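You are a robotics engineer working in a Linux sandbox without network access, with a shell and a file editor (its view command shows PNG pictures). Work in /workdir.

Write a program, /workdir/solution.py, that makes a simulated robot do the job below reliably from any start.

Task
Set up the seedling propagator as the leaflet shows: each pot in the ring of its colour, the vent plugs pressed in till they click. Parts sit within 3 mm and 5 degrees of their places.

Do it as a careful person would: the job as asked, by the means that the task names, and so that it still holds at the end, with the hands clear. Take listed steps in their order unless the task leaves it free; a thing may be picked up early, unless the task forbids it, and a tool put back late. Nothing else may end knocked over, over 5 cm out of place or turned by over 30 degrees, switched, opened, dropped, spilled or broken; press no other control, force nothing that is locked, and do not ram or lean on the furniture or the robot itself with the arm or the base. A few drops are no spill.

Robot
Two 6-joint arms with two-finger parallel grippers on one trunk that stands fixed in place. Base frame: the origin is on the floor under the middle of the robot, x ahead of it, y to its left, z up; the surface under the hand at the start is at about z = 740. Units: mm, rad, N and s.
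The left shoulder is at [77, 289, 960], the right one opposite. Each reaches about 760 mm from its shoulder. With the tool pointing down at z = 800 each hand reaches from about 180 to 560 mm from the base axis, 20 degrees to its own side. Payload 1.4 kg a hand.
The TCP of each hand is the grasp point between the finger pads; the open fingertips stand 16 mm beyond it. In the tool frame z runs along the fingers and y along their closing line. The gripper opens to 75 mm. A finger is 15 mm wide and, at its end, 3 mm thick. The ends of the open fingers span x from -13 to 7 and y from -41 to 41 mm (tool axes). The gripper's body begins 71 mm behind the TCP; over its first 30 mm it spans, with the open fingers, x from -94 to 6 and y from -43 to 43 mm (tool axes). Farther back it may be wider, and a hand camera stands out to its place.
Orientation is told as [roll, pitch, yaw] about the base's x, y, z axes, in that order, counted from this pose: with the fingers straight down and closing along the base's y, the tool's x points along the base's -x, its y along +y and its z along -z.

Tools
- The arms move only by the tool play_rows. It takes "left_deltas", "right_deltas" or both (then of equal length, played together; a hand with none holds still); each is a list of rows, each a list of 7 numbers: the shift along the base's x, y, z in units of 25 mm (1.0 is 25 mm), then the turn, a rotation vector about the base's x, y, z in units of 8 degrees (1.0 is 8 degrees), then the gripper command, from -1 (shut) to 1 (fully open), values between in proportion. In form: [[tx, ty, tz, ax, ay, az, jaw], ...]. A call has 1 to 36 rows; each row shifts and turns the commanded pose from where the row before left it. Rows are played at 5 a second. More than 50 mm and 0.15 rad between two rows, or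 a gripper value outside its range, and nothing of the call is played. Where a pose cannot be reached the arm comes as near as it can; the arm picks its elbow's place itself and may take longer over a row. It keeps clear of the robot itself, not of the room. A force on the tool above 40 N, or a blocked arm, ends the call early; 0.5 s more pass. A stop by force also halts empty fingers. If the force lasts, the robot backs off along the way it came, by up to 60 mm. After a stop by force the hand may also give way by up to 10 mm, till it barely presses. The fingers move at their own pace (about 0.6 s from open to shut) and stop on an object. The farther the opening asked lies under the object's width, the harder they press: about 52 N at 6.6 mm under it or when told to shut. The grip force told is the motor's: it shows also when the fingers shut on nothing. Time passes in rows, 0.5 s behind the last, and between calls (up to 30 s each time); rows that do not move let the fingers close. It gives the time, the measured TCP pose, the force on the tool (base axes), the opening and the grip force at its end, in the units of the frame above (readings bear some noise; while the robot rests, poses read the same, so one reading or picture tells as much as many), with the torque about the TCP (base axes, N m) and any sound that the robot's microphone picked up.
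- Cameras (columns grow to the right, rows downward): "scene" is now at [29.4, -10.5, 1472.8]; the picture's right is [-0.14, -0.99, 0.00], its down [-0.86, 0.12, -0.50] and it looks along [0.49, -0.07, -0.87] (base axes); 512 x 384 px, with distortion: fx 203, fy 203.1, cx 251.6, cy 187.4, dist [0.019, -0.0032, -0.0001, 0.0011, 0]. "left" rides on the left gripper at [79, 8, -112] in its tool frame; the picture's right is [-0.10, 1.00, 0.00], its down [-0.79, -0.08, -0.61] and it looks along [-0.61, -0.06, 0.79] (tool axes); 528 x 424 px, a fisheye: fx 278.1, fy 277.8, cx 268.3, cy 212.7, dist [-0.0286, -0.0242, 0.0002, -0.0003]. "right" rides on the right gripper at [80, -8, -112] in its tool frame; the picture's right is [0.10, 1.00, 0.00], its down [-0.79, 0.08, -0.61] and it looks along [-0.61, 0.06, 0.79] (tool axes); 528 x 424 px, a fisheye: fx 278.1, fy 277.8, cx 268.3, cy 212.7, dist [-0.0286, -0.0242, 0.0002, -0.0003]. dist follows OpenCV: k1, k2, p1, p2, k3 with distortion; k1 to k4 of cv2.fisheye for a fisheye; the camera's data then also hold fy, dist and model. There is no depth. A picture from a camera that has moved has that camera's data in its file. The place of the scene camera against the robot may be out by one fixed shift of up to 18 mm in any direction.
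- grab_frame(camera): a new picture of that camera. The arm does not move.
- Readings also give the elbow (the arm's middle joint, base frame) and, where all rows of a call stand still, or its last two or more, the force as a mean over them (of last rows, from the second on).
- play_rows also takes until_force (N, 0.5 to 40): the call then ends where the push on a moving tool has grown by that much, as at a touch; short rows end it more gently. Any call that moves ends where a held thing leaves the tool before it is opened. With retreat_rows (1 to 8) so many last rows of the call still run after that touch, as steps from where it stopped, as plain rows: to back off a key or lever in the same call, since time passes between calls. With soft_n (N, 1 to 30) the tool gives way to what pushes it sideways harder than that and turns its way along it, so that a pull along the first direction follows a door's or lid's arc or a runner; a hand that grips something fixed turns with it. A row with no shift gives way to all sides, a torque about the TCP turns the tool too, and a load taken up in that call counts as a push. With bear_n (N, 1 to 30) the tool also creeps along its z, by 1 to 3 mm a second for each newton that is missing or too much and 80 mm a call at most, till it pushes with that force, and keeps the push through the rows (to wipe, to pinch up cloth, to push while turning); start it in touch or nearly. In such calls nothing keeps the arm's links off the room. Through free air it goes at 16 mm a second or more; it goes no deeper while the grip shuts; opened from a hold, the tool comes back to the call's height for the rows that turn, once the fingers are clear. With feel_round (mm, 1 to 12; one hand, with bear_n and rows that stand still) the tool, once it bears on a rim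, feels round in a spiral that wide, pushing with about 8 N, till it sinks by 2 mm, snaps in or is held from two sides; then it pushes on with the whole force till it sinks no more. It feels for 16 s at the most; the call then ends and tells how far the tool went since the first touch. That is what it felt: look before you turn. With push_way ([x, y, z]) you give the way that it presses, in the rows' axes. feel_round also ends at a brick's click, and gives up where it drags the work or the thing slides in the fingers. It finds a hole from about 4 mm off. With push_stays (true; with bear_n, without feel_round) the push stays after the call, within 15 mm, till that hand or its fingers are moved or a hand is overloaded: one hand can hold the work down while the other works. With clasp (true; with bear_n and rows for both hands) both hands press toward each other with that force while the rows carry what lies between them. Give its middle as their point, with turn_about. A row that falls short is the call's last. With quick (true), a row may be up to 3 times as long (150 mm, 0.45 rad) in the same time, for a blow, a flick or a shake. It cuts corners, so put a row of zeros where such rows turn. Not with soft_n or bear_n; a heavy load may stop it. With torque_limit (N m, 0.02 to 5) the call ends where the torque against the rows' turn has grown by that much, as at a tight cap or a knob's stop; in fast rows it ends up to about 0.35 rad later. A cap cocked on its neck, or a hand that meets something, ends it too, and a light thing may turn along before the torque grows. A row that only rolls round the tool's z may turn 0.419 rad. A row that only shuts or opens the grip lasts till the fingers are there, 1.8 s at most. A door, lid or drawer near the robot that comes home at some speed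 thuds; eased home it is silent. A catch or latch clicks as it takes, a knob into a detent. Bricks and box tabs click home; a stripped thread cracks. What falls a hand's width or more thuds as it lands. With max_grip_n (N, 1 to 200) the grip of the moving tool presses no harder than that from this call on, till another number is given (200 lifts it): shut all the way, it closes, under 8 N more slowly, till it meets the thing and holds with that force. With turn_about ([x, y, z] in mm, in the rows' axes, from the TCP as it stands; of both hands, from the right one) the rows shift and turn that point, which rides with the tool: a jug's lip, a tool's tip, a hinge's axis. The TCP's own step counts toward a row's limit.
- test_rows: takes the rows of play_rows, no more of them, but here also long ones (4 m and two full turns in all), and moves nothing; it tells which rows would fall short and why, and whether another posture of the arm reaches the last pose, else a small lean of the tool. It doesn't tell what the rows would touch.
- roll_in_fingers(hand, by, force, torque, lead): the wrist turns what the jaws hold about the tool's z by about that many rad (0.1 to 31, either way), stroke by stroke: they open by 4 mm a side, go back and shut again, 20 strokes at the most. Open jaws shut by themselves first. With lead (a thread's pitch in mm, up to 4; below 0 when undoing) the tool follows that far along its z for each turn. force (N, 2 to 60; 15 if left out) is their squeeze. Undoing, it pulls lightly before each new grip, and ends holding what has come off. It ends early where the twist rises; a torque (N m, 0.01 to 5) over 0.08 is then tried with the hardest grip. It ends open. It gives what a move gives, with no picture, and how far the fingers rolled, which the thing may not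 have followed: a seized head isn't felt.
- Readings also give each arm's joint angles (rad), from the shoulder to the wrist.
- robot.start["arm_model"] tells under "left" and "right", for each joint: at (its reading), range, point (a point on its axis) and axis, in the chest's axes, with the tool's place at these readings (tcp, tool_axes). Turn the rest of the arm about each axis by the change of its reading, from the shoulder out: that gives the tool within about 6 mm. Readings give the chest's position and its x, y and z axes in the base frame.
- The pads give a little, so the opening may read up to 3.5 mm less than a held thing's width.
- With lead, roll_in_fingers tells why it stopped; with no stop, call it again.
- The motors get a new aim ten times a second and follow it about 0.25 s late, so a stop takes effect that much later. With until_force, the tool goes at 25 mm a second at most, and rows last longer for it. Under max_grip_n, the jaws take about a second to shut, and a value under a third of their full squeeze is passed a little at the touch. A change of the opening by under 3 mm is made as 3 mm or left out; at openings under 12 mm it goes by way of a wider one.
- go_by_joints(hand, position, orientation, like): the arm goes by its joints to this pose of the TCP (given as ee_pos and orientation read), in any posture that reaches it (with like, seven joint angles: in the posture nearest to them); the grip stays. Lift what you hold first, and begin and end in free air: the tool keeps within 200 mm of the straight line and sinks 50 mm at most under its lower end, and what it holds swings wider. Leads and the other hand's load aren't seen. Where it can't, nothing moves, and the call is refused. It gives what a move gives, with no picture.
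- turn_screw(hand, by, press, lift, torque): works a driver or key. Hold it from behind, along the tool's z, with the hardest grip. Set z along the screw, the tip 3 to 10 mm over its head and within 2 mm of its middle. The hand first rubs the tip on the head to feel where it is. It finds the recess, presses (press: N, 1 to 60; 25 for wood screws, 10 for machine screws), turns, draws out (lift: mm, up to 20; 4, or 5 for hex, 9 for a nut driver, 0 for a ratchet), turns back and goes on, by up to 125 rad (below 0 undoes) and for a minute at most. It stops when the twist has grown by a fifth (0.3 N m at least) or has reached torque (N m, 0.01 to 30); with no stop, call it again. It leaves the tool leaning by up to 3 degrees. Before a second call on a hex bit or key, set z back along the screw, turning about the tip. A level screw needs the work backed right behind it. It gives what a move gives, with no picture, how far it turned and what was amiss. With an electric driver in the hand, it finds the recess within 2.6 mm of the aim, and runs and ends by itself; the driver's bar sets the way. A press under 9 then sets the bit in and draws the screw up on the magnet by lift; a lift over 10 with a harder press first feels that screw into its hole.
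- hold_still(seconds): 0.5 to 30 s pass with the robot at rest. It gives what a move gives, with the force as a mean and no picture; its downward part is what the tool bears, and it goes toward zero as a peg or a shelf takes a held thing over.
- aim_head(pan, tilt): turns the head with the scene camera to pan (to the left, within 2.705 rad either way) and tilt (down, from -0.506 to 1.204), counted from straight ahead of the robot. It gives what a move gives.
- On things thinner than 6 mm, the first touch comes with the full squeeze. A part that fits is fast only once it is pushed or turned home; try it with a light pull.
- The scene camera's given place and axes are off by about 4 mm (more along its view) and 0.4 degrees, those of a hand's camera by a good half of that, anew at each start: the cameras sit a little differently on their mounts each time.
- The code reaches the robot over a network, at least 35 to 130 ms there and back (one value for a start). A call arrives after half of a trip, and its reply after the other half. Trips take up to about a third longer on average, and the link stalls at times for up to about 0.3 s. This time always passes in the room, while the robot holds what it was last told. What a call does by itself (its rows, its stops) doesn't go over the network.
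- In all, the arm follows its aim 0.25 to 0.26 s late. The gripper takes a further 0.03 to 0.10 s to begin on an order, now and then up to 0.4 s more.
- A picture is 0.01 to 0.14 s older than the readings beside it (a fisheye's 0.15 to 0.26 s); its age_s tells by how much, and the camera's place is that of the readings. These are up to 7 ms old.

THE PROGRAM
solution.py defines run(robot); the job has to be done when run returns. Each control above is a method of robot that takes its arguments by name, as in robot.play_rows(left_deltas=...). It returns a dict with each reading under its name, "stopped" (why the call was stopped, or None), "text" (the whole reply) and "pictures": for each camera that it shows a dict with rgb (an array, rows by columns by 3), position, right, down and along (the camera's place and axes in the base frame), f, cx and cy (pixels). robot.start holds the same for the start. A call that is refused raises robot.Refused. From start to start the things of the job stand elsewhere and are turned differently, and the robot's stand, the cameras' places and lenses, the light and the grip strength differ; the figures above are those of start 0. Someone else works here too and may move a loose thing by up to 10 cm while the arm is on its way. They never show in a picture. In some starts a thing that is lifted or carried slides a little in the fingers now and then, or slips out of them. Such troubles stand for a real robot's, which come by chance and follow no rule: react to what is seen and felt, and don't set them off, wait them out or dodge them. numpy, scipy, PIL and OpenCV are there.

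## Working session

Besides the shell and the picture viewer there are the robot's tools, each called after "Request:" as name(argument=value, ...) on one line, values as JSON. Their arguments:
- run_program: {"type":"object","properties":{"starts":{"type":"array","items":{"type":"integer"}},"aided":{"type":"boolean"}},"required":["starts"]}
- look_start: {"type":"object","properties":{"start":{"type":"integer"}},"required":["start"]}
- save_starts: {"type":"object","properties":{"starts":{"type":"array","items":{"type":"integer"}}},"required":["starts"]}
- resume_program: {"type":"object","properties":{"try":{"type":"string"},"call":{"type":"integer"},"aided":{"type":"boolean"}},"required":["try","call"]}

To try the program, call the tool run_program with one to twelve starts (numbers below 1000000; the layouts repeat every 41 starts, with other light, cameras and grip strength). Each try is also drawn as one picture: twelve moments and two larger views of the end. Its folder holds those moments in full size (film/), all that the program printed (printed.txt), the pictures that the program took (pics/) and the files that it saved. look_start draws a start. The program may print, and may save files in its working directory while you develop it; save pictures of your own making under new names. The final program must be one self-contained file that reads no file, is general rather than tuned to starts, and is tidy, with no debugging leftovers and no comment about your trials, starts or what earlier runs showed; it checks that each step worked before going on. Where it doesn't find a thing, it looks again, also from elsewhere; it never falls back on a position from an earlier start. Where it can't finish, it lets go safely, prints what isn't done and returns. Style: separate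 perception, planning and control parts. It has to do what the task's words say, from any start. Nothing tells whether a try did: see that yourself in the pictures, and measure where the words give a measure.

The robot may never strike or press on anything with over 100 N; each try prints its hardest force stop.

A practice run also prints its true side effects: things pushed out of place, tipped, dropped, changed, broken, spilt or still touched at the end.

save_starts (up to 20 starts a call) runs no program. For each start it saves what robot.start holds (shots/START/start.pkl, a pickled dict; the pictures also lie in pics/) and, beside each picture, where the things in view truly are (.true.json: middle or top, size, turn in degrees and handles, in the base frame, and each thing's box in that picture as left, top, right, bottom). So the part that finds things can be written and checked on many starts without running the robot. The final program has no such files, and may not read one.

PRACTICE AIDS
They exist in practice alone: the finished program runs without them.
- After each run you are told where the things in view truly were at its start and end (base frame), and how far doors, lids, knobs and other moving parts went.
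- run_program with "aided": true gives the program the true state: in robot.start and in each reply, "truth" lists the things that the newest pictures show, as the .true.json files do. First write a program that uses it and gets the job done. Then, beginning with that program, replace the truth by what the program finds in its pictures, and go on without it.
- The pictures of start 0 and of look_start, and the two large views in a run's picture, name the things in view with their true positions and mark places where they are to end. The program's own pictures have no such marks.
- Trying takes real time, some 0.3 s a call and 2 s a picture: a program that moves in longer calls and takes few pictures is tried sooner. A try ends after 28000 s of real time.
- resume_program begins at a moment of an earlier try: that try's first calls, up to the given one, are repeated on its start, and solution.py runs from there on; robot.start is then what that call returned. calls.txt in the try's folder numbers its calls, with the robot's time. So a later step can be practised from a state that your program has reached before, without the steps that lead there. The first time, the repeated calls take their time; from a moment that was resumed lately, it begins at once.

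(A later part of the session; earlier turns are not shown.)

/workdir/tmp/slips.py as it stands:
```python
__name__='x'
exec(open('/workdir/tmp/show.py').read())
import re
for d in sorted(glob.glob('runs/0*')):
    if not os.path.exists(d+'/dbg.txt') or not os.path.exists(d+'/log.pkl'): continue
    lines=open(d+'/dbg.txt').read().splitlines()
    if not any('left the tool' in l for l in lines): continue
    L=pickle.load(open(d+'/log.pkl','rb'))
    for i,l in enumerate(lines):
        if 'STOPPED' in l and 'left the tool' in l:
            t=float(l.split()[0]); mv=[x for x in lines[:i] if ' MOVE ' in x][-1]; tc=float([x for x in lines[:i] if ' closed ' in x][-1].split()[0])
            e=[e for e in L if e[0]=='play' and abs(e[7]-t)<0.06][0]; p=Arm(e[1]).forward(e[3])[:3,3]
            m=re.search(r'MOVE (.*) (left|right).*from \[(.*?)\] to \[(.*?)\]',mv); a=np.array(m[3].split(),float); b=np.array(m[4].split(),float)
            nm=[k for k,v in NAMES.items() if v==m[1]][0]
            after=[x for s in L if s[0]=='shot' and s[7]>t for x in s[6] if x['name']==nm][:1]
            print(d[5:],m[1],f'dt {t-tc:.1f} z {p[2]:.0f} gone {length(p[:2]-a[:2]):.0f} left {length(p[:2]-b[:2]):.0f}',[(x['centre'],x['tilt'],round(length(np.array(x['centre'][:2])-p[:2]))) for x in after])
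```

Request:
run_program(starts=[43,48,50,57,59,61,65,68,70,45], aided=true)

```text
start 43: the program ran to its end; ended at 680 s after 404 calls; force stops 0; side effects: none; picture: runs/029_start43/film.png
truly, at the start (base frame, mm): green water tray middle [507.0, -182.0, 757.0], turned 174.0 degrees; grey pot rack middle [634.0, -429.0, 762.0], turned -82.0 degrees; clear dome middle [506.0, 85.0, 790.0], turned -22.0 degrees; orange seedling pot middle [410.0, -322.0, 774.0], turned -123.0 degrees; white seedling pot middle [427.0, -434.0, 773.0], turned -92.0 degrees; blue seedling pot middle [409.0, -511.0, 774.0], turned -66.0 degrees; yellow seedling pot middle [305.0, -512.0, 773.0], turned 18.0 degrees; black gauge tube middle [296.0, -316.0, 762.0], turned 15.0 degrees; orange float middle [256.0, -91.0, 773.0], turned 65.0 degrees; red vent plug middle [333.0, -251.0, 750.0], turned 15.0 degrees; red vent plug middle [264.0, -14.0, 750.0], turned 95.0 degrees; sealed seedling dish middle [345.0, 270.0, 748.0], turned 90.0 degrees; moss brick middle [465.0, 270.0, 748.0], turned -2.0 degrees; white seedling box right front ear middle [317.0, 363.0, 741.0], turned to -0.0 degrees (shut 90.0, open 0.0); white seedling box right side middle [406.0, 363.0, 741.0], turned to 0.0 degrees (shut 90.0, open 0.0)
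truly, at the end (base frame, mm): green water tray middle [507.0, -182.0, 757.0], turned 174.0 degrees; grey pot rack middle [506.0, -182.0, 766.0], turned -6.0 degrees; clear dome middle [507.0, -183.0, 816.0], turned -6.0 degrees; orange seedling pot middle [448.0, -202.0, 778.0], turned -115.0 degrees; white seedling pot middle [558.0, -214.0, 777.0], turned 22.0 degrees; blue seedling pot middle [454.0, -147.0, 778.0], turned 17.0 degrees; yellow seedling pot middle [564.0, -162.0, 777.0], turned 102.0 degrees; black gauge tube middle [506.0, -182.0, 766.0], turned 159.0 degrees; orange float middle [506.0, -183.0, 781.0], turned 45.0 degrees; red vent plug middle [561.0, -188.0, 848.0], turned -7.0 degrees; red vent plug middle [452.0, -177.0, 848.0], turned 59.0 degrees; white seedling box inner wall middle [272.0, 470.0, 741.0], turned to 0.0 degrees (shut 90.0, open 0.0); white seedling box wall top middle [295.0, 470.0, 741.0], turned to -0.0 degrees (shut 90.0, open 0.0); white seedling box front wall middle [319.0, 470.0, 741.0], turned to -0.0 degrees (shut 90.0, open 0.0); white seedling box right front ear middle [317.0, 363.0, 741.0], turned to -0.0 degrees (shut 90.0, open 0.0); white seedling box left front ear middle [317.0, 577.0, 741.0], turned to -0.0 degrees (shut 90.0, open 0.0)
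truly, parts that move: white seedling box right front ear turns from 90 (shut) to 0 (open) degrees: -0 at the start, -0 to -0 on the way, -0 at the end; white seedling box right side turns from 90 (shut) to 0 (open) degrees: 0 at the start, 0 to 0 on the way, 0 at the end; white seedling box inner wall turns from 90 (shut) to 0 (open) degrees: 0 at the start, 0 to 0 on the way, 0 at the end; white seedling box wall top turns from 90 (shut) to 0 (open) degrees: -0 at the start, -0 to -0 on the way, -0 at the end; white seedling box front wall turns from 90 (shut) to 0 (open) degrees: -0 at the start, -0 to -0 on the way, -0 at the end; white seedling box left front ear turns from 90 (shut) to 0 (open) degrees: -0 at the start, -0 to -0 on the way, -0 at the end; white seedling box right back ear turns from 90 (shut) to 0 (open) degrees: 0 at the start, 0 to 0 on the way, 0 at the end; white seedling box back wall turns from 90 (shut) to 0 (open) degrees: -0 at the start, -0 to -0 on the way, -0 at the end
Trying again: the orange pot is not where it was.
The propagator is set up.

start 48: the program ran to its end; ended at 878 s after 504 calls; force stops 0; side effects: none; picture: runs/029_start48/film.png
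truly, at the start (base frame, mm): green water tray middle [493.0, -18.0, 757.0], turned -177.0 degrees; grey pot rack middle [492.0, -309.0, 762.0], turned 72.0 degrees; clear dome middle [524.0, 206.0, 790.0], turned 26.0 degrees; orange seedling pot middle [280.0, -309.0, 774.0], turned 28.0 degrees; white seedling pot middle [317.0, -203.0, 773.0], turned -17.0 degrees; blue seedling pot middle [307.0, -400.0, 774.0], turned -63.0 degrees; yellow seedling pot middle [296.0, -64.0, 773.0], turned 37.0 degrees; black gauge tube middle [245.0, -206.0, 762.0], turned 24.0 degrees; orange float middle [347.0, 141.0, 773.0], turned 101.0 degrees; red vent plug middle [316.0, 227.0, 750.0], turned -131.0 degrees; red vent plug middle [281.0, 6.0, 750.0], turned -35.0 degrees; sealed seedling dish middle [345.0, 370.0, 748.0], turned 90.0 degrees; moss brick middle [465.0, 370.0, 748.0], turned -2.0 degrees; white seedling box right front ear middle [317.0, 463.0, 741.0], turned to -0.0 degrees (shut 90.0, open 0.0); white seedling box right side middle [406.0, 463.0, 741.0], turned to 0.0 degrees (shut 90.0, open 0.0); white seedling box right back ear middle [493.0, 463.0, 741.0], turned to 0.0 degrees (shut 90.0, open 0.0)
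truly, at the end (base frame, mm): green water tray middle [493.0, -18.0, 757.0], turned -177.0 degrees; grey pot rack middle [492.0, -17.0, 766.0], turned -177.0 degrees; clear dome middle [492.0, -17.0, 816.0], turned 3.0 degrees; orange seedling pot middle [548.0, 15.0, 778.0], turned 121.0 degrees; white seedling pot middle [435.0, 7.0, 777.0], turned 92.0 degrees; blue seedling pot middle [550.0, -39.0, 778.0], turned 60.0 degrees; yellow seedling pot middle [439.0, -47.0, 777.0], turned 56.0 degrees; black gauge tube middle [493.0, -17.0, 766.0], turned 29.0 degrees; orange float middle [493.0, -17.0, 781.0], turned 87.0 degrees; red vent plug middle [437.0, -20.0, 848.0], turned -128.0 degrees; red vent plug middle [547.0, -14.0, 848.0], turned -1.0 degrees; white seedling box right front ear middle [317.0, 463.0, 741.0], turned to -0.0 degrees (shut 90.0, open 0.0); sealed seedling dish middle [345.0, 370.0, 748.0], turned 90.0 degrees; white seedling box inner wall middle [272.0, 570.0, 741.0], turned to 0.0 degrees (shut 90.0, open 0.0); white seedling box wall top middle [295.0, 570.0, 741.0], turned to -0.0 degrees (shut 90.0, open 0.0); white seedling box front wall middle [319.0, 570.0, 741.0], turned to -0.0 degrees (shut 90.0, open 0.0)
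truly, parts that move: white seedling box right front ear turns from 90 (shut) to 0 (open) degrees: -0 at the start, -0 to -0 on the way, -0 at the end; white seedling box right side turns from 90 (shut) to 0 (open) degrees: 0 at the start, 0 to 0 on the way, 0 at the end; white seedling box right back ear turns from 90 (shut) to 0 (open) degrees: 0 at the start, 0 to 0 on the way, 0 at the end; white seedling box inner wall turns from 90 (shut) to 0 (open) degrees: 0 at the start, 0 to 0 on the way, 0 at the end; white seedling box wall top turns from 90 (shut) to 0 (open) degrees: -0 at the start, -0 to -0 on the way, -0 at the end; white seedling box front wall turns from 90 (shut) to 0 (open) degrees: -0 at the start, -0 to -0 on the way, -0 at the end; white seedling box right lid wing turns from 90 (shut) to 0 (open) degrees: 0 at the start, 0 to 0 on the way, 0 at the end
Trying again: the right arm was stopped (the held thing left the tool).
The propagator is set up.

start 50: the program ran to its end; ended at 846 s after 480 calls; force stops 0; side effects: none; picture: runs/029_start50/film.png
truly, at the start (base frame, mm): green water tray middle [486.0, -23.0, 757.0], turned 110.0 degrees; grey pot rack middle [665.0, -284.0, 762.0], turned 83.0 degrees; clear dome middle [543.0, 310.0, 790.0], turned -102.0 degrees; orange seedling pot middle [273.0, -236.0, 774.0], turned 89.0 degrees; white seedling pot middle [503.0, -380.0, 773.0], turned -68.0 degrees; blue seedling pot middle [323.0, -165.0, 774.0], turned -32.0 degrees; yellow seedling pot middle [309.0, -60.0, 773.0], turned -134.0 degrees; black gauge tube middle [277.0, 10.0, 762.0], turned -102.0 degrees; orange float middle [305.0, 83.0, 773.0], turned 118.0 degrees; red vent plug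 middle [377.0, 282.0, 750.0], turned 74.0 degrees; red vent plug middle [262.0, 303.0, 750.0], turned -59.0 degrees; sealed seedling dish middle [345.0, 470.0, 748.0], turned 90.0 degrees; moss brick middle [465.0, 470.0, 748.0], turned -2.0 degrees
truly, at the end (base frame, mm): green water tray middle [486.0, -23.0, 757.0], turned 109.0 degrees; grey pot rack middle [487.0, -22.0, 766.0], turned 109.0 degrees; clear dome middle [485.0, -24.0, 816.0], turned 109.0 degrees; orange seedling pot middle [530.0, -65.0, 778.0], turned 48.0 degrees; white seedling pot middle [495.0, 40.0, 777.0], turned -22.0 degrees; blue seedling pot middle [482.0, -83.0, 778.0], turned -58.0 degrees; yellow seedling pot middle [442.0, 22.0, 777.0], turned -115.0 degrees; black gauge tube middle [487.0, -22.0, 766.0], turned -161.0 degrees; orange float middle [487.0, -22.0, 781.0], turned 94.0 degrees; red vent plug middle [504.0, -76.0, 848.0], turned 33.0 degrees; red vent plug middle [467.0, 28.0, 848.0], turned -11.0 degrees; sealed seedling dish middle [345.0, 470.0, 748.0], turned 90.0 degrees; white seedling box right front ear middle [317.0, 563.0, 741.0], turned to -0.0 degrees (shut 90.0, open 0.0); white seedling box right side middle [406.0, 563.0, 741.0], turned to 0.0 degrees (shut 90.0, open 0.0); moss brick middle [465.0, 470.0, 748.0], turned -2.0 degrees; white seedling box inner wall middle [272.0, 670.0, 741.0], turned to 0.0 degrees (shut 90.0, open 0.0)
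truly, parts that move: white seedling box right front ear turns from 90 (shut) to 0 (open) degrees: -0 at the start, -0 to -0 on the way, -0 at the end; white seedling box right side turns from 90 (shut) to 0 (open) degrees: 0 at the start, 0 to 0 on the way, 0 at the end; white seedling box inner wall turns from 90 (shut) to 0 (open) degrees: 0 at the start, 0 to 0 on the way, 0 at the end; white seedling box right back ear turns from 90 (shut) to 0 (open) degrees: 0 at the start, 0 to 0 on the way, 0 at the end; white seedling box right lid wing turns from 90 (shut) to 0 (open) degrees: 0 at the start, 0 to 0 on the way, 0 at the end
Trying again: the left arm was stopped (the held thing left the tool).
The propagator is set up.

start 57: the program ran to its end; ended at 740 s after 433 calls; force stops 0; side effects: none; picture: runs/029_start57/film.png
truly, at the start (base frame, mm): green water tray middle [401.0, -156.0, 757.0], turned -90.0 degrees; grey pot rack middle [575.0, -302.0, 762.0], turned -177.0 degrees; clear dome middle [570.0, 215.0, 790.0], turned 88.0 degrees; orange seedling pot middle [481.0, -417.0, 774.0], turned 73.0 degrees; white seedling pot middle [335.0, -341.0, 773.0], turned 109.0 degrees; blue seedling pot middle [284.0, -217.0, 774.0], turned 78.0 degrees; yellow seedling pot middle [583.0, -86.0, 773.0], turned -159.0 degrees; black gauge tube middle [262.0, -117.0, 762.0], turned -44.0 degrees; orange float middle [334.0, 68.0, 773.0], turned 117.0 degrees; red vent plug middle [259.0, 184.0, 750.0], turned 111.0 degrees; red vent plug middle [419.0, 71.0, 750.0], turned -36.0 degrees; sealed seedling dish middle [345.0, 370.0, 748.0], turned 90.0 degrees; moss brick middle [465.0, 370.0, 748.0], turned -2.0 degrees
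truly, at the end (base frame, mm): green water tray middle [401.0, -156.0, 757.0], turned -90.0 degrees; grey pot rack middle [400.0, -157.0, 766.0], turned -90.0 degrees; clear dome middle [402.0, -157.0, 816.0], turned 90.0 degrees; orange seedling pot middle [372.0, -102.0, 778.0], turned 118.0 degrees; white seedling pot middle [374.0, -213.0, 777.0], turned 139.0 degrees; blue seedling pot middle [428.0, -101.0, 778.0], turned 64.0 degrees; yellow seedling pot middle [428.0, -213.0, 777.0], turned 140.0 degrees; black gauge tube middle [400.0, -158.0, 766.0], turned -120.0 degrees; orange float middle [400.0, -159.0, 781.0], turned 89.0 degrees; red vent plug middle [402.0, -212.0, 848.0], turned 36.0 degrees; red vent plug middle [402.0, -102.0, 848.0], turned -50.0 degrees; white seedling box right front ear middle [317.0, 463.0, 741.0], turned to -0.0 degrees (shut 90.0, open 0.0); sealed seedling dish middle [345.0, 370.0, 748.0], turned 90.0 degrees; white seedling box inner wall middle [272.0, 570.0, 741.0], turned to 0.0 degrees (shut 90.0, open 0.0); white seedling box wall top middle [295.0, 570.0, 741.0], turned to -0.0 degrees (shut 90.0, open 0.0); white seedling box front wall middle [319.0, 570.0, 741.0], turned to -0.0 degrees (shut 90.0, open 0.0)
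truly, parts that move: white seedling box right front ear turns from 90 (shut) to 0 (open) degrees: -0 at the start, -0 to -0 on the way, -0 at the end; white seedling box inner wall turns from 90 (shut) to 0 (open) degrees: 0 at the start, 0 to 0 on the way, 0 at the end; white seedling box wall top turns from 90 (shut) to 0 (open) degrees: -0 at the start, -0 to -0 on the way, -0 at the end; white seedling box front wall turns from 90 (shut) to 0 (open) degrees: -0 at the start, -0 to -0 on the way, -0 at the end; white seedling box right side turns from 90 (shut) to 0 (open) degrees: 0 at the start, 0 to 0 on the way, 0 at the end; white seedling box right back ear turns from 90 (shut) to 0 (open) degrees: 0 at the start, 0 to 0 on the way, 0 at the end; white seedling box right lid wing turns from 90 (shut) to 0 (open) degrees: 0 at the start, 0 to 0 on the way, 0 at the end
The propagator is set up.

start 59: the program ran to its end; ended at 774 s after 428 calls; force stops 0; side effects: none; picture: runs/029_start59/film.png
truly, at the start (base frame, mm): green water tray middle [332.0, -146.0, 757.0], turned -57.0 degrees; grey pot rack middle [548.0, -441.0, 762.0], turned 163.0 degrees; clear dome middle [650.0, 110.0, 790.0], turned -11.0 degrees; orange seedling pot middle [384.0, -345.0, 774.0], turned -42.0 degrees; white seedling pot middle [495.0, -283.0, 773.0], turned 28.0 degrees; blue seedling pot middle [276.0, -360.0, 774.0], turned 16.0 degrees; yellow seedling pot middle [605.0, -141.0, 773.0], turned 23.0 degrees; black gauge tube middle [292.0, 184.0, 762.0], turned 67.0 degrees; orange float middle [271.0, 4.0, 773.0], turned 117.0 degrees; red vent plug middle [505.0, -183.0, 750.0], turned 48.0 degrees; red vent plug middle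 [351.0, 32.0, 750.0], turned 132.0 degrees; sealed seedling dish middle [345.0, 320.0, 748.0], turned 90.0 degrees; moss brick middle [465.0, 320.0, 748.0], turned -2.0 degrees; white seedling box right front ear middle [317.0, 413.0, 741.0], turned to -0.0 degrees (shut 90.0, open 0.0); white seedling box right side middle [406.0, 413.0, 741.0], turned to 0.0 degrees (shut 90.0, open 0.0)
truly, at the end (base frame, mm): green water tray middle [332.0, -147.0, 757.0], turned -57.0 degrees; grey pot rack middle [331.0, -146.0, 766.0], turned -57.0 degrees; clear dome middle [332.0, -148.0, 816.0], turned -57.0 degrees; orange seedling pot middle [278.0, -114.0, 778.0], turned 21.0 degrees; white seedling pot middle [341.0, -207.0, 777.0], turned 46.0 degrees; blue seedling pot middle [322.0, -85.0, 778.0], turned 124.0 degrees; yellow seedling pot middle [385.0, -177.0, 777.0], turned 25.0 degrees; black gauge tube middle [331.0, -146.0, 766.0], turned 147.0 degrees; orange float middle [331.0, -147.0, 781.0], turned 91.0 degrees; red vent plug middle [302.0, -102.0, 848.0], turned 50.0 degrees; red vent plug middle [362.0, -194.0, 848.0], turned 105.0 degrees; white seedling box right front ear middle [317.0, 413.0, 741.0], turned to -0.0 degrees (shut 90.0, open 0.0); white seedling box inner wall middle [272.0, 520.0, 741.0], turned to 0.0 degrees (shut 90.0, open 0.0); white seedling box wall top middle [295.0, 520.0, 741.0], turned to -0.0 degrees (shut 90.0, open 0.0); white seedling box front wall middle [319.0, 520.0, 741.0], turned to -0.0 degrees (shut 90.0, open 0.0); sealed seedling dish middle [345.0, 320.0, 748.0], turned 90.0 degrees
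truly, parts that move: white seedling box right front ear turns from 90 (shut) to 0 (open) degrees: -0 at the start, -0 to -0 on the way, -0 at the end; white seedling box right side turns from 90 (shut) to 0 (open) degrees: 0 at the start, 0 to 0 on the way, 0 at the end; white seedling box inner wall turns from 90 (shut) to 0 (open) degrees: 0 at the start, 0 to 0 on the way, 0 at the end; white seedling box wall top turns from 90 (shut) to 0 (open) degrees: -0 at the start, -0 to -0 on the way, -0 at the end; white seedling box front wall turns from 90 (shut) to 0 (open) degrees: -0 at the start, -0 to -0 on the way, -0 at the end; white seedling box right back ear turns from 90 (shut) to 0 (open) degrees: 0 at the start, 0 to 0 on the way, 0 at the end; white seedling box right lid wing turns from 90 (shut) to 0 (open) degrees: 0 at the start, 0 to 0 on the way, 0 at the end
The propagator is set up.

start 61: the program ran to its end; ended at 771 s after 468 calls; force stops 0; side effects: none; picture: runs/029_start61/film.png
truly, at the start (base frame, mm): green water tray middle [537.0, -171.0, 757.0], turned -70.0 degrees; grey pot rack middle [568.0, -417.0, 762.0], turned -92.0 degrees; clear dome middle [495.0, 142.0, 790.0], turned 78.0 degrees; orange seedling pot middle [382.0, -509.0, 774.0], turned 42.0 degrees; white seedling pot middle [374.0, -391.0, 773.0], turned 11.0 degrees; blue seedling pot middle [338.0, -194.0, 774.0], turned 109.0 degrees; yellow seedling pot middle [362.0, -117.0, 773.0], turned 84.0 degrees; black gauge tube middle [272.0, -223.0, 762.0], turned 130.0 degrees; orange float middle [274.0, 56.0, 773.0], turned 70.0 degrees; red vent plug middle [355.0, -54.0, 750.0], turned -91.0 degrees; red vent plug middle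 [363.0, 27.0, 750.0], turned 138.0 degrees; sealed seedling dish middle [345.0, 320.0, 748.0], turned 90.0 degrees; moss brick middle [465.0, 320.0, 748.0], turned -2.0 degrees; white seedling box right front ear middle [317.0, 413.0, 741.0], turned to -0.0 degrees (shut 90.0, open 0.0); orange seal ring middle [425.0, -825.0, 742.0], turned 90.0 degrees; white seedling box right side middle [406.0, 413.0, 741.0], turned to 0.0 degrees (shut 90.0, open 0.0)
truly, at the end (base frame, mm): green water tray middle [537.0, -171.0, 757.0], turned -70.0 degrees; grey pot rack middle [535.0, -172.0, 766.0], turned -70.0 degrees; clear dome middle [536.0, -172.0, 816.0], turned 110.0 degrees; orange seedling pot middle [490.0, -128.0, 778.0], turned 91.0 degrees; white seedling pot middle [530.0, -233.0, 777.0], turned 31.0 degrees; blue seedling pot middle [542.0, -109.0, 778.0], turned 144.0 degrees; yellow seedling pot middle [582.0, -216.0, 777.0], turned 59.0 degrees; black gauge tube middle [536.0, -173.0, 766.0], turned 80.0 degrees; orange float middle [535.0, -173.0, 781.0], turned 31.0 degrees; red vent plug middle [555.0, -224.0, 848.0], turned -130.0 degrees; red vent plug middle [517.0, -120.0, 848.0], turned 113.0 degrees; white seedling box right front ear middle [317.0, 413.0, 741.0], turned to -0.0 degrees (shut 90.0, open 0.0); white seedling box inner wall middle [272.0, 520.0, 741.0], turned to 0.0 degrees (shut 90.0, open 0.0); white seedling box wall top middle [295.0, 520.0, 741.0], turned to -0.0 degrees (shut 90.0, open 0.0); white seedling box front wall middle [319.0, 520.0, 741.0], turned to -0.0 degrees (shut 90.0, open 0.0); sealed seedling dish middle [345.0, 320.0, 748.0], turned 90.0 degrees
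truly, parts that move: white seedling box right front ear turns from 90 (shut) to 0 (open) degrees: -0 at the start, -0 to -0 on the way, -0 at the end; white seedling box right side turns from 90 (shut) to 0 (open) degrees: 0 at the start, 0 to 0 on the way, 0 at the end; white seedling box inner wall turns from 90 (shut) to 0 (open) degrees: 0 at the start, 0 to 0 on the way, 0 at the end; white seedling box wall top turns from 90 (shut) to 0 (open) degrees: -0 at the start, -0 to -0 on the way, -0 at the end; white seedling box front wall turns from 90 (shut) to 0 (open) degrees: -0 at the start, -0 to -0 on the way, -0 at the end; white seedling box right back ear turns from 90 (shut) to 0 (open) degrees: 0 at the start, 0 to 0 on the way, 0 at the end; white seedling box right lid wing turns from 90 (shut) to 0 (open) degrees: 0 at the start, 0 to 0 on the way, 0 at the end
The propagator is set up.

start 65: the program ran to its end; ended at 735 s after 436 calls; force stops 0; side effects: none; picture: runs/029_start65/film.png
truly, at the start (base frame, mm): green water tray middle [346.0, -62.0, 757.0], turned 159.0 degrees; grey pot rack middle [555.0, -346.0, 762.0], turned -122.0 degrees; clear dome middle [497.0, 226.0, 790.0], turned -163.0 degrees; orange seedling pot middle [334.0, -440.0, 774.0], turned -66.0 degrees; white seedling pot middle [329.0, -337.0, 773.0], turned -73.0 degrees; blue seedling pot middle [535.0, -123.0, 774.0], turned 53.0 degrees; yellow seedling pot middle [558.0, -23.0, 773.0], turned 80.0 degrees; black gauge tube middle [450.0, 98.0, 762.0], turned 26.0 degrees; orange float middle [306.0, 120.0, 773.0], turned 105.0 degrees; red vent plug middle [278.0, 190.0, 750.0], turned -66.0 degrees; red vent plug middle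 [368.0, 83.0, 750.0], turned 43.0 degrees; sealed seedling dish middle [345.0, 370.0, 748.0], turned 90.0 degrees; moss brick middle [465.0, 370.0, 748.0], turned -2.0 degrees; white seedling box right front ear middle [317.0, 463.0, 741.0], turned to -0.0 degrees (shut 90.0, open 0.0); white seedling box right side middle [406.0, 463.0, 741.0], turned to 0.0 degrees (shut 90.0, open 0.0); white seedling box right back ear middle [493.0, 463.0, 741.0], turned to 0.0 degrees (shut 90.0, open 0.0)
truly, at the end (base frame, mm): green water tray middle [346.0, -62.0, 757.0], turned 159.0 degrees; grey pot rack middle [348.0, -61.0, 766.0], turned -21.0 degrees; clear dome middle [347.0, -61.0, 816.0], turned 159.0 degrees; orange seedling pot middle [286.0, -65.0, 778.0], turned 33.0 degrees; white seedling pot middle [392.0, -105.0, 777.0], turned -64.0 degrees; blue seedling pot middle [306.0, -15.0, 778.0], turned 77.0 degrees; yellow seedling pot middle [410.0, -55.0, 777.0], turned 88.0 degrees; black gauge tube middle [349.0, -62.0, 766.0], turned -20.0 degrees; orange float middle [349.0, -62.0, 781.0], turned 83.0 degrees; red vent plug middle [295.0, -42.0, 848.0], turned -42.0 degrees; red vent plug middle [398.0, -81.0, 848.0], turned 37.0 degrees; white seedling box right front ear middle [317.0, 463.0, 741.0], turned to -0.0 degrees (shut 90.0, open 0.0); sealed seedling dish middle [345.0, 370.0, 748.0], turned 90.0 degrees; white seedling box inner wall middle [271.0, 570.0, 741.0], turned to 0.0 degrees (shut 90.0, open 0.0); white seedling box wall top middle [295.0, 570.0, 741.0], turned to -0.0 degrees (shut 90.0, open 0.0); white seedling box front wall middle [319.0, 570.0, 741.0], turned to -0.0 degrees (shut 90.0, open 0.0)
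truly, parts that move: white seedling box right front ear turns from 90 (shut) to 0 (open) degrees: -0 at the start, -0 to -0 on the way, -0 at the end; white seedling box right side turns from 90 (shut) to 0 (open) degrees: 0 at the start, 0 to 0 on the way, 0 at the end; white seedling box right back ear turns from 90 (shut) to 0 (open) degrees: 0 at the start, 0 to 0 on the way, 0 at the end; white seedling box inner wall turns from 90 (shut) to 0 (open) degrees: 0 at the start, 0 to 0 on the way, 0 at the end; white seedling box wall top turns from 90 (shut) to 0 (open) degrees: -0 at the start, -0 to -0 on the way, -0 at the end; white seedling box front wall turns from 90 (shut) to 0 (open) degrees: -0 at the start, -0 to -0 on the way, -0 at the end; white seedling box right lid wing turns from 90 (shut) to 0 (open) degrees: 0 at the start, 0 to 0 on the way, 0 at the end
The propagator is set up.

start 68: the program ran to its end; ended at 709 s after 432 calls; force stops 0; side effects: none; picture: runs/029_start68/film.png
truly, at the start (base frame, mm): green water tray middle [390.0, -129.0, 757.0], turned -17.0 degrees; grey pot rack middle [627.0, -298.0, 762.0], turned -171.0 degrees; clear dome middle [605.0, 124.0, 790.0], turned -52.0 degrees; orange seedling pot middle [628.0, -43.0, 774.0], turned 175.0 degrees; white seedling pot middle [469.0, -299.0, 773.0], turned -29.0 degrees; blue seedling pot middle [350.0, -334.0, 774.0], turned 129.0 degrees; yellow seedling pot middle [424.0, -401.0, 773.0], turned 90.0 degrees; black gauge tube middle [377.0, 108.0, 762.0], turned 2.0 degrees; orange float middle [334.0, -9.0, 773.0], turned 92.0 degrees; red vent plug middle [402.0, 1.0, 750.0], turned 118.0 degrees; red vent plug middle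 [388.0, 198.0, 750.0], turned 23.0 degrees; white seedling box right front ear middle [367.0, 413.0, 741.0], turned to -0.0 degrees (shut 90.0, open 0.0); white seedling box inner wall middle [322.0, 520.0, 741.0], turned to 0.0 degrees (shut 90.0, open 0.0); white seedling box wall top middle [345.0, 520.0, 741.0], turned to -0.0 degrees (shut 90.0, open 0.0); sealed seedling dish middle [395.0, 320.0, 748.0], turned 90.0 degrees; white seedling box front wall middle [369.0, 520.0, 741.0], turned to -0.0 degrees (shut 90.0, open 0.0)
truly, at the end (base frame, mm): green water tray middle [390.0, -129.0, 757.0], turned -17.0 degrees; grey pot rack middle [391.0, -129.0, 766.0], turned 162.0 degrees; clear dome middle [390.0, -130.0, 816.0], turned -17.0 degrees; orange seedling pot middle [453.0, -119.0, 778.0], turned 172.0 degrees; white seedling pot middle [346.0, -86.0, 777.0], turned -2.0 degrees; blue seedling pot middle [437.0, -171.0, 778.0], turned 67.0 degrees; yellow seedling pot middle [330.0, -136.0, 777.0], turned 163.0 degrees; black gauge tube middle [392.0, -129.0, 766.0], turned 31.0 degrees; orange float middle [392.0, -129.0, 781.0], turned 76.0 degrees; red vent plug middle [443.0, -147.0, 848.0], turned 101.0 degrees; red vent plug middle [338.0, -114.0, 848.0], turned -9.0 degrees; white seedling box inner wall middle [322.0, 520.0, 741.0], turned to 0.0 degrees (shut 90.0, open 0.0); white seedling box right front ear middle [367.0, 413.0, 741.0], turned to -0.0 degrees (shut 90.0, open 0.0); white seedling box wall top middle [345.0, 520.0, 741.0], turned to -0.0 degrees (shut 90.0, open 0.0); white seedling box front wall middle [369.0, 520.0, 741.0], turned to -0.0 degrees (shut 90.0, open 0.0); sealed seedling dish middle [395.0, 320.0,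 748.0], turned 90.0 degrees
truly, parts that move: white seedling box right front ear turns from 90 (shut) to 0 (open) degrees: -0 at the start, -0 to -0 on the way, -0 at the end; white seedling box inner wall turns from 90 (shut) to 0 (open) degrees: 0 at the start, 0 to 0 on the way, 0 at the end; white seedling box wall top turns from 90 (shut) to 0 (open) degrees: -0 at the start, -0 to -0 on the way, -0 at the end; white seedling box front wall turns from 90 (shut) to 0 (open) degrees: -0 at the start, -0 to -0 on the way, -0 at the end; white seedling box right side turns from 90 (shut) to 0 (open) degrees: 0 at the start, 0 to 0 on the way, 0 at the end; white seedling box right back ear turns from 90 (shut) to 0 (open) degrees: 0 at the start, 0 to 0 on the way, 0 at the end; white seedling box right lid wing turns from 90 (shut) to 0 (open) degrees: 0 at the start, 0 to 0 on the way, 0 at the end
The propagator is set up.

start 70: the program ran to its end; ended at 580 s after 343 calls; force stops 0; side effects: none; picture: runs/029_start70/film.png
truly, at the start (base frame, mm): green water tray middle [454.0, -189.0, 757.0], turned -38.0 degrees; grey pot rack middle [509.0, -485.0, 762.0], turned -146.0 degrees; clear dome middle [523.0, 80.0, 790.0], turned 17.0 degrees; orange seedling pot middle [202.0, -539.0, 774.0], turned 172.0 degrees; white seedling pot middle [357.0, -512.0, 773.0], turned 4.0 degrees; blue seedling pot middle [253.0, -401.0, 774.0], turned -121.0 degrees; yellow seedling pot middle [465.0, -343.0, 773.0], turned 176.0 degrees; black gauge tube middle [303.0, -146.0, 762.0], turned 173.0 degrees; orange float middle [336.0, -49.0, 773.0], turned 57.0 degrees; red vent plug middle [293.0, -266.0, 750.0], turned -146.0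 degrees; red vent plug middle [291.0, 165.0, 750.0], turned 115.0 degrees; sealed seedling dish middle [295.0, 270.0, 748.0], turned 90.0 degrees; moss brick middle [415.0, 270.0, 748.0], turned -2.0 degrees; white seedling box right front ear middle [267.0, 363.0, 741.0], turned to -0.0 degrees (shut 90.0, open 0.0); white seedling box right side middle [356.0, 363.0, 741.0], turned to 0.0 degrees (shut 90.0, open 0.0); white seedling box right back ear middle [443.0, 363.0, 741.0], turned to 0.0 degrees (shut 90.0, open 0.0)
truly, at the end (base frame, mm): green water tray middle [455.0, -189.0, 757.0], turned -38.0 degrees; grey pot rack middle [455.0, -188.0, 766.0], turned -38.0 degrees; clear dome middle [523.0, 80.0, 790.0], turned 17.0 degrees; orange seedling pot middle [394.0, -174.0, 778.0], turned -31.0 degrees; white seedling pot middle [483.0, -243.0, 777.0], turned 86.0 degrees; blue seedling pot middle [197.0, -379.0, 761.0], turned -119.0 degrees; yellow seedling pot middle [517.0, -200.0, 777.0], turned -71.0 degrees; black gauge tube middle [456.0, -187.0, 766.0], turned 172.0 degrees; orange float middle [457.0, -187.0, 781.0], turned 33.0 degrees; red vent plug middle [293.0, -266.0, 750.0], turned -146.0 degrees; red vent plug middle [291.0, 165.0, 750.0], turned 115.0 degrees; white seedling box inner wall middle [222.0, 470.0, 741.0], turned to 0.0 degrees (shut 90.0, open 0.0); white seedling box wall top middle [245.0, 470.0, 741.0], turned to -0.0 degrees (shut 90.0, open 0.0); white seedling box front wall middle [269.0, 470.0, 741.0], turned to -0.0 degrees (shut 90.0, open 0.0); white seedling box right front ear middle [267.0, 363.0, 741.0], turned to -0.0 degrees (shut 90.0, open 0.0); white seedling box middle [356.0, 470.0, 741.0],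 turned -90.0 degrees
truly, parts that move: white seedling box right front ear turns from 90 (shut) to 0 (open) degrees: -0 at the start, -0 to -0 on the way, -0 at the end; white seedling box right side turns from 90 (shut) to 0 (open) degrees: 0 at the start, 0 to 0 on the way, 0 at the end; white seedling box right back ear turns from 90 (shut) to 0 (open) degrees: 0 at the start, 0 to 0 on the way, 0 at the end; white seedling box inner wall turns from 90 (shut) to 0 (open) degrees: 0 at the start, 0 to 0 on the way, 0 at the end; white seedling box wall top turns from 90 (shut) to 0 (open) degrees: -0 at the start, -0 to -0 on the way, -0 at the end; white seedling box front wall turns from 90 (shut) to 0 (open) degrees: -0 at the start, -0 to -0 on the way, -0 at the end; white seedling box back wall turns from 90 (shut) to 0 (open) degrees: -0 at the start, -0 to -0 on the way, -0 at the end; white seedling box right lid wing turns from 90 (shut) to 0 (open) degrees: 0 at the start, 0 to 0 on the way, 0 at the end
Trying again: the right arm was stopped (the held thing left the tool).
Trying again: the right arm was stopped (the held thing left the tool).
Stopped: there is no way to bring the blue pot to its place. Not in place: blue pot, dome, plug, plug.

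start 45: the program ran to its end; ended at 922 s after 622 calls; force stops 0; side effects: none; picture: runs/029_start45/film.png
truly, at the start (base frame, mm): green water tray middle [358.0, -118.0, 757.0], turned 102.0 degrees; grey pot rack middle [516.0, -341.0, 762.0], turned 86.0 degrees; clear dome middle [363.0, 228.0, 790.0], turned 164.0 degrees; orange seedling pot middle [267.0, -289.0, 774.0], turned 12.0 degrees; white seedling pot middle [514.0, -168.0, 773.0], turned 109.0 degrees; blue seedling pot middle [278.0, -400.0, 774.0], turned -71.0 degrees; yellow seedling pot middle [413.0, -305.0, 773.0], turned 78.0 degrees; black gauge tube middle [201.0, -56.0, 762.0], turned -128.0 degrees; orange float middle [239.0, 87.0, 773.0], turned 119.0 degrees; red vent plug middle [423.0, 85.0, 750.0], turned -171.0 degrees; red vent plug middle [508.0, -66.0, 750.0], turned 0.0 degrees; sealed seedling dish middle [295.0, 370.0, 748.0], turned 90.0 degrees; moss brick middle [415.0, 370.0, 748.0], turned -2.0 degrees; propagator leaflet middle [687.0, 8.0, 873.0], turned -97.0 degrees; white seedling box right side middle [356.0, 463.0, 741.0], turned to 0.0 degrees (shut 90.0, open 0.0); white seedling box right front ear middle [267.0, 463.0, 741.0], turned to -0.0 degrees (shut 90.0, open 0.0)
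truly, at the end (base frame, mm): green water tray middle [360.0, -117.0, 757.0], turned 102.0 degrees; grey pot rack middle [361.0, -118.0, 766.0], turned 102.0 degrees; clear dome middle [359.0, -117.0, 816.0], turned 102.0 degrees; orange seedling pot middle [398.0, -166.0, 778.0], turned -35.0 degrees; white seedling pot middle [377.0, -56.0, 777.0], turned 135.0 degrees; blue seedling pot middle [347.0, -177.0, 778.0], turned 45.0 degrees; yellow seedling pot middle [323.0, -68.0, 777.0], turned 119.0 degrees; black gauge tube middle [361.0, -117.0, 766.0], turned -138.0 degrees; orange float middle [362.0, -117.0, 781.0], turned 42.0 degrees; red vent plug middle [348.0, -63.0, 848.0], turned 169.0 degrees; red vent plug middle [370.0, -171.0, 848.0], turned -18.0 degrees; white seedling box right front ear middle [267.0, 463.0, 741.0], turned to -0.0 degrees (shut 90.0, open 0.0); sealed seedling dish middle [295.0, 370.0, 748.0], turned 90.0 degrees; white seedling box right side middle [356.0, 463.0, 741.0], turned to 0.0 degrees (shut 90.0, open 0.0); white seedling box inner wall middle [222.0, 570.0, 741.0], turned to 0.0 degrees (shut 90.0, open 0.0); white seedling box wall top middle [245.0, 570.0, 741.0], turned to -0.0 degrees (shut 90.0, open 0.0)
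truly, parts that move: white seedling box right side turns from 90 (shut) to 0 (open) degrees: 0 at the start, 0 to 0 on the way, 0 at the end; white seedling box right front ear turns from 90 (shut) to 0 (open) degrees: -0 at the start, -0 to -0 on the way, -0 at the end; white seedling box inner wall turns from 90 (shut) to 0 (open) degrees: 0 at the start, 0 to 0 on the way, 0 at the end; white seedling box wall top turns from 90 (shut) to 0 (open) degrees: -0 at the start, -0 to -0 on the way, -0 at the end; white seedling box right back ear turns from 90 (shut) to 0 (open) degrees: 0 at the start, 0 to 0 on the way, 0 at the end; white seedling box right lid wing turns from 90 (shut) to 0 (open) degrees: 0 at the start, 0 to 0 on the way, 0 at the end
The propagator is set up.
```

```bash
cd /workdir && python tmp/sum.py 029 | grep -E "^0|\[|RF|d.*d.*d|>|T:|RESTART|AGAIN" | cut -c1-220; python tmp/slips.py | grep 029
```

```text
029_start43 
   318 orange pot r42/10(0.2) AGAIN [the orange pot is not where it was] S:orange reloc 
   426 blue pot r42/10(0.2) RF82/0.82/t0 . d1.37 r2.21 S:blue ok S:rack 
029_start45 
   153 tube r22/-15(5.1) ... d24.3 .. d26.6 ... d24.7 RF67/0.82/t17 .... d4.68 r5.38 
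   279 tube r22/10(0.2) .... RF44/0.75/t8 d20.6 .... RF42/0.75/t19 d20.2 RF53/0.81/t0 .. d18.5 .. d5.04 r4.37 ok 
   612 orange pot r42/10(0.3) .. d1.45 RF22/0.55/t1 r0.67 S:orange ok S:rack 
029_start48 
    62 rack r7/15(0.4) T:'stopped in row 7 (right hand): the held thing left the tool; the commanded p [the right arm was stopped (the held thing left the tool)] S:rack 
029_start50 
   387 white pot r42/20(0.8) .... d18.6 . d24.6 . d1.42 r1.71 ok 
   570 dome l47/25(1.0) T:'stopped in row 9 (left hand): the held thing left the tool; the commanded po [the left arm was stopped (the held thing left the tool)] S:dome 
029_start57 
   156 tube r22/10(0.2) .. d1.65 RF40/0.80/t1 r0.86 S:tube ok 
029_start59 
   376 orange pot r42/10(0.2) . d1.12 r1.39 S:orange RF15/0.58/t1 ok 
029_start61 
   538 dome l13/10(3.9)> r2.7 
029_start65 
029_start68 
    56 rack r26/25(3.6)> r2.12 
029_start70 
    61 rack r7/15(0.1) .. d22.5 . d22.1 .... d0.93 r0.83 ok 
   298 white pot r42/10(0.2) T:'stopped in row 8 (right hand): the held thing left the tool; the commanded p [the right arm was stopped (the held thing left the tool)] S:white 
   423 blue pot r42/10(0.3) T:'stopped in row 5 (right hand): the held thing left the tool; the commanded p [the right arm was stopped (the held thing left the tool)] S:blue reloc 
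   461 orange pot r42/-50(5.1)> r1.21 
029_start48 rack dt 4.0 z 847 gone 40 left 280 [([487.0, -308.0, 762.0], 0, 35)]
029_start50 dome dt 4.7 z 917 gone 3 left 334 [([520.0, 308.0, 790.0], 0, 21)]
029_start70 white pot dt 4.2 z 868 gone 2 left 297 [([359.0, -496.0, 773.0], 0, 17)]
029_start70 blue pot dt 1.7 z 809 gone 1 left 320 [([197.0, -379.0, 761.0], 81, 61)]
```

```bash
cd /workdir && awk '$1>=153 && $1<=450' runs/029_start45/dbg.txt | grep -v "lower\|entered" | sed 's/ rack [0-9].*e\[/ R[/; s/y-\?[0-9.]*t.*//' | cut -c1-120
```

```text
 161.8   #24 m2 tube 54/1.00 e[-0.  -0.4  0. ]t0.0/0 R[ 0.4 -0.9 -0. ]
 164.5   #25 m1 tube 74/0.91 e[-0.1 -0.   0. ]t0.0/0 R[ 0.3 -0.7 -0. ]
 166.5   #26 m1 tube 84/0.88 e[-0.2  0.2  0. ]t0.0/0 R[ 0.3 -0.7 -0. ]
 166.5 grasp miss [-0.4 -0.3  0.1][ 0.2 -0.3 -0.2]
 168.0 closed 20.5 22
 168.0   #27 m1 tube 62/0.82 e[-0.2  0.   0. ]t0.4/0 R[ 0.3 -0.7 -0. ]
 169.7   #28 m1 tube 62/0.80 e[0.  0.3 0.1]t1.1/1 R[ 0.3 -0.5 -0. ]
 180.1   #29 m2 tube 63/0.64 e[-0.  -0.8  0.4]t0.5/0 R[-0.1 -0.8 -0.1]
 180.1    refit 64/0.62/t0 63/0.67/t0 False
 185.0   #30 m3 tube 64/0.64 e[-0.7 -0.8  0.2]t1.0/1 R[-0.1 -0.7 -0.2]
 185.0 align [-0.1  1.3 -0.4][ 0.5 -0.8 -0. ]
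 186.7   #31 m1 tube 65/0.65 e[-1.2 -0.7  0.9]t0.5/0 R[-0.1 -0.7 -0.2]
 186.7 align [ 0.3  1.1 -1.1][ 0.2 -0.4 -0. ]
 189.5   #32 m2 tube 65/0.57 e[-1.8 -1.1  1.1]t0.6/0 R[-0.1 -0.6 -0.2]
 189.5 align [-0.1  0.5 -0.3][ 0.1 -0.5 -0. ]
 193.5   #33 m3 tube 68/0.77 e[-3.4 -1.8  1.4]t3.4/1 R[-0.1 -0.6 -0.3]
 193.5 down [  1.6   0.4 -23.7][ 0.5 -3.4 -0. ] fault 24.39 [0.9 1.1 3.6]
 195.6   #34 m1 tube 69/0.60 e[-1.  -1.5  1.9]t1.6/2 R[ 0.  -0.8 -0.3]
 195.6    refit 68/0.61/t2 64/0.68/t2 False
 201.9   #35 m4 tube 70/0.74 e[-2.9 -2.3  3.6]t2.6/1 R[-0.  -0.7 -0.3]
 201.9 align [ 1.8  1.  -2.9][ 0.9 -2.4 -0. ]
 204.9   #36 m2 tube 71/0.51 e[-3.3 -1.9  3.9]t0.6/3 R[-0.  -0.7 -0.3]
 204.9 align [ 0.4  0.1 -1.2][-0.1 -0.5 -0. ]
 208.1   #37 m2 tube 73/0.72 e[-4.8 -2.4  5. ]t1.3/4 R[-0.  -0.6 -0.4]
 208.1    refit 74/0.69/t1 73/0.76/t1 False
 208.1 down [  2.3   0.7 -26.3][-0.1 -1.3 -0. ] fault 26.67 [ 0.  -1.3  3.8]
 210.8   #38 m1 tube 55/0.69 e[-6.2 -3.3  5.8]t10.1/4 R[-0.  -0.7 -0.4]
 210.8    refit 53/0.64/t12 69/0.60/t4 False
 219.2   #39 m5 tube 54/0.90 e[-7.  -3.2  3.9]t0.7/14 R[ 0.1 -0.5 -0.4]
 219.2 align [ 1.8  0.9 -0.3][-0.6 -0.3  0. ]
 226.8   #40 m6 tube 54/0.51 e[-6.7 -2.7  3.3]t0.8/15 R[ 0.2 -0.5 -0.4]
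 226.8 align [-2.8 -0.5 -0.7][-0.4  0.7  0. ]
 232.3   #41 m4 tube 55/0.68 e[-7.2 -2.5  3.5]t0.2/15 R[ 0.2 -0.5 -0.4]
 232.3 align [0.1 0.6 0.1][ 0.1 -0.1 -0. ]
 236.4   #42 m3 tube 54/0.89 e[-6.9 -2.4  3. ]t0.8/15 R[ 0.3 -1.4 -0.4]
 236.4 down [  2.5   1.  -24.4][-0.1 -0.7 -0. ] fault 24.71 [-1.3 -0.3  5.7]
 238.4   #43 m1 tube 51/0.24 e[-7.6 -2.4  3.1]t0.7/15 R[ 0.3 -1.6 -0.4]
 238.4    refit 51/0.26/t1 67/0.82/t17 True
 248.9   #44 m6 tube 67/0.54 e[-1.6 -1.5  4.1]t0.3/1 R[ 0.2 -0.6 -0.4]
 248.9 align [-0.8 -2.7 -1.6][-0.2  0.1  0. ]
 255.1   #45 m5 tube 67/0.54 e[-1.8 -1.1  3.9]t0.6/1 R[ 0.1 -0.7 -0.5]
 255.1 align [ 0.1 -1.2 -1.4][-0.5  0.5  0. ]
 259.2   #46 m3 tube 67/0.54 e[-2.3 -0.8  4.3]t0.7/1 R[-1.  -0.8 -0.5]
 259.2 align [0.8 1.6 0.3][ 0.4 -0.4 -0. ]
 261.1   #47 m1 tube 68/0.56 e[-2.3 -0.8  3.4]t1.0/1 R[-0.6 -0.8 -0.5]
 261.1 align [1.3 1.7 0.1][ 0.6 -0.7 -0. ]
 274.6   #48 m11 tube 50/0.63 e[-2.3 -1.4  4.1]t0.1/1 R[-0.9 -0.7 -0.5]
 274.6    refit 51/0.62/t0 53/0.68/t8 False
 274.6 down [ 0.5  0.7 -4.6][ 0. -0. -0.] fault 4.68 [-3.  -1.2  3.7]
 279.1   #49 m3 tube 57/0.68 e[-2.3 -1.6  4.5]t0.9/0 R[-0.6 -0.7 -0.5]
 279.1    refit 56/0.68/t1 54/0.77/t1 False
 279.1 released [ 0.7  1.2 -5. ][ 0.9 -0.1 -0. ] fault 5.38
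 279.1 MOVE tube right w 22 tilt 10 cost 0.22 from [ 360. -120.  749.] to [ 360. -119.  744.] cpu 69
 286.0   #50 m2 tube 34/0.91 e[-2.  -1.2  2.6]t1.2/0 R[-0.4 -0.5 -0.5]
 288.4   #51 m1 tube 45/0.85 e[-1.9 -0.9  1.4]t1.4/0 R[-0.5 -0.4 -0.5]
 290.2   #52 m1 tube 51/0.89 e[-1.8 -1.   1. ]t1.5/0 R[-0.4 -0.4 -0.5]
 291.8 grasp miss [0.9 0.3 0.7][ 0.3 -0.2 -0.1]
 293.4 closed 20.5 22
 293.4   #53 m2 tube 27/0.70 e[-1.6 -1.4  0.8]t1.5/0 R[-0.4 -0.5 -0.5]
 295.3   #54 m1 tube 51/0.84 e[-2.8 -0.3  0.3]t3.8/0 R[-0.4 -0.5 -0.5]
 300.4   #55 m1 tube 55/0.91 e[-0.7 -1.2  0.7]t2.3/4 R[-0.2 -0.8 -0.5]
 303.5   #56 m2 tube 56/0.58 e[-1.1 -0.6  0.3]t0.7/1 R[-0.3 -0.7 -0.5]
 303.5 align [ 1.  -0.9  1.2][ 0.5 -0.4 -0. ]
 307.7   #57 m3 tube 55/0.64 e[-1.  -0.3  0.5]t1.5/1 R[-0.3 -0.7 -0.5]
 307.7 align [1.2 0.9 1. ][ 0.6 -1.2 -0. ]
 310.6   #58 m2 tube 55/0.52 e[-1.  -0.3 -0.1]t0.3/3 R[-0.3 -0.6 -0.5]
 310.6 align [-1.4 -0.4 -1.4][-0.3  0.3  0. ]
 312.4   #59 m1 tube 55/0.49 e[-1.1 -1.   0.1]t0.2/3 R[-0.3 -0.5 -0.5]
 312.4 align [-0.2  0.3  0.5][-0.2  0.1  0. ]
 315.6   #60 m2 tube 50/0.69 e[-2.7 -0.8 -1. ]t2.0/3 R[-0.3 -0.5 -0.5]
 315.6    refit 44/0.63/t4 44/0.75/t8 True
 315.6 down [  1.6   0.4 -19.5][ 0.7 -6.1 -0. ] fault 20.67 [-0.9 -0.3  3.5]
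 318.7   #61 m1 tube 53/0.91 e[ 0.8 -0.5 -1.8]t0.5/3 R[-0.2 -0.9 -0.5]
 324.3   #62 m4 tube 53/0.50 e[ 1.2  0.2 -2.2]t0.0/3 R[-0.3 -0.8 -0.5]
 324.3 align [-0.5  1.  -0.2][-0.1  0.1  0. ]
 326.0   #63 m1 tube 54/0.51 e[ 1.1  0.3 -2.3]t0.1/3 R[-0.3 -0.7 -0.5]
 326.0 align [-0.4  1.  -0.1][-0.  0.  0.]
 332.5   #64 m5 tube 53/0.55 e[ 0.4  0.2 -2.4]t0.6/2 R[-0.3 -0.7 -0.5]
 332.5 align [ 1.5  0.2 -0.1][ 0.2 -0.5 -0. ]
 335.4   #65 m2 tube 53/0.50 e[ 0.7 -0.5 -1.8]t0.3/3 R[-0.3 -0.7 -0.5]
 335.4 align [-1.  -1.1 -0.6][ 0.  -0.2 -0. ]
 346.8   #66 m9 tube 23/0.45 e[ 0.2 -0.4 -3.9]t0.7/4 R[ 0.1 -0.7 -0.5]
 346.8    refit 24/0.48/t5 42/0.75/t19 True
 346.8 down [-17.6  -4.7   3.6][-4.5 20.7  0. ] fault 20.25 [ 0.4 -0.1  1.1]
 350.8   #67 m1 tube 53/0.53 e[ 3.4  1.  -7.3]t8.0/4 R[-0.2 -0.6 -0.5]
 350.8    refit 53/0.71/t6 53/0.81/t0 True
 358.6   #68 m5 tube 50/0.57 e[ 3.   0.3 -4. ]t0.1/3 R[-0.1 -0.5 -0.5]
 358.6 align [ 0.3 -1.3 -0.4][-0.1  0.1  0. ]
 365.0   #69 m5 tube 50/0.54 e[ 2.3 -0.3 -3.3]t0.3/3 R[-0.1 -0.4 -0.5]
 365.0 align [ 0.2 -0.5 -0.2][ 0.1 -0.2 -0. ]
 369.2   #70 m3 tube 39/0.65 e[ 1.2  0.2 -4.4]t0.9/4 R[-0.1 -0.4 -0.5]
 369.2    refit 39/0.64/t2 34/0.74/t14 False
 369.2 down [  3.    1.4 -18.1][ 0.  -0.8  0. ] fault 18.55 [-0.7 -0.1  6.2]
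 371.7   #71 m1 tube 52/0.75 e[ 3.2 -0.  -3.7]t1.4/4 R[ 0.  -0.6 -0.5]
 377.5   #72 m4 tube 52/0.53 e[ 3.6  0.1 -5.5]t2.7/3 R[-0.1 -0.5 -0.5]
 377.5 align [-2.3 -0.5  0.1][-0.8  2.6  0. ]
 380.6   #73 m2 tube 53/0.51 e[ 3.1  0.4 -5.8]t0.6/0 R[-0.1 -0.5 -0.5]
 380.6 align [ 0.   0.4 -0.6][-0.1  0.7 -0. ]
 390.6   #74 m8 tube 22/0.39 e[ 2.7  0.7 -5.4]t0.1/0 R[-0.1 -0.7 -0.5]
 390.6 down [-3.9 -1.3  2.9][-0.   0.2 -0. ] fault 5.04 [-1.1 -0.3  0.6]
 394.9   #75 m3 tube 38/0.87 e[ 2.5  0.1 -3.2]t0.8/0 R[-0.5 -0.8 -0.5]
 394.9 released [-3.2 -0.8  2.7][ 0.3  0.8 -0. ] fault 4.37
 394.9 DONE tube
 394.9 MOVE float right w 12 tilt 10 cost 0.22 from [240.  86. 740.] to [ 363. -118.  748.] cpu 87
 403.4   #76 m2 float 47/1.00 e[-0.1 -1.7  0. ]t0.0/0 tube 0/0.00 e[ 2.7 -0.4 -0.5]t0.1/0
 405.5   #77 m1 float 57/1.00 e[-0.2 -1.6  0. ]t0.0/0 tube 0/0.00 e[ 2.7 -0.4 -0.5]t0.1/0
 407.3   #78 m1 float 68/0.99 e[-0.4 -1.4  0. ]t0.0/0 tube 0/0.00 e[ 2.7 -0.4 -0.5]t0.1/0
 408.8 grasp miss [-0.7  0.1 -0.8][ 0.   0.1 -0.1]
 409.9 closed 10.6 12
 409.9   #79 m2 float 48/1.00 e[-0.2 -1.2 -0.4]t0.6/0 tube 0/0.00 e[ 2.7 -0.4 -0.5]t0.1/0
 411.6   #80 m1 float 48/0.88 e[-0.7 -1.3 -0.2]t0.5/1 tube 0/0.00 e[ 2.7 -0.4 -0.5]t0.1/0
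 417.8   #81 m1 float 48/0.85 e[ 0.4 -1.4 -0.3]t1.9/2 tube 39/0.88 e[ 0.3 -1.4 -0.5]t0.1/0
 423.6   #82 m4 float 48/0.70 e[-0.5 -1.5 -0.5]t0.4/1 tube 18/0.89 e[ 0.2 -1.4 -0.5]t0.1/0
 423.6 align [-1.4 -0.1 -1. ][-0.4  0.2  0. ]
 431.0   #83 m6 float 48/0.74 e[ 0.1 -1.5 -0.9]t0.3/1 tube 18/0.82 e[ 0.2 -1.3 -0.5]t0.1/0
 431.0 align [-1.1  2.2 -0.6][ 0.1  0.3 -0. ]
 435.0   #84 m3 float 48/0.67 e[ 0.  -1.9 -0.9]t0.4/1 tube 18/0.87 e[ 0.1 -1.2 -0.5]t0.1/0
 435.0 align [-1.1  1.7  0.4][-0.   0.5 -0. ]
 437.9   #85 m2 float 48/0.64 e[-0.5 -1.8 -0.5]t0.5/1 tube 17/0.93 e[ 0.1 -1.2 -0.5]t0.1/0
 437.9 align [-0.6 -0.7 -0. ][-0.4  0.4  0. ]
```

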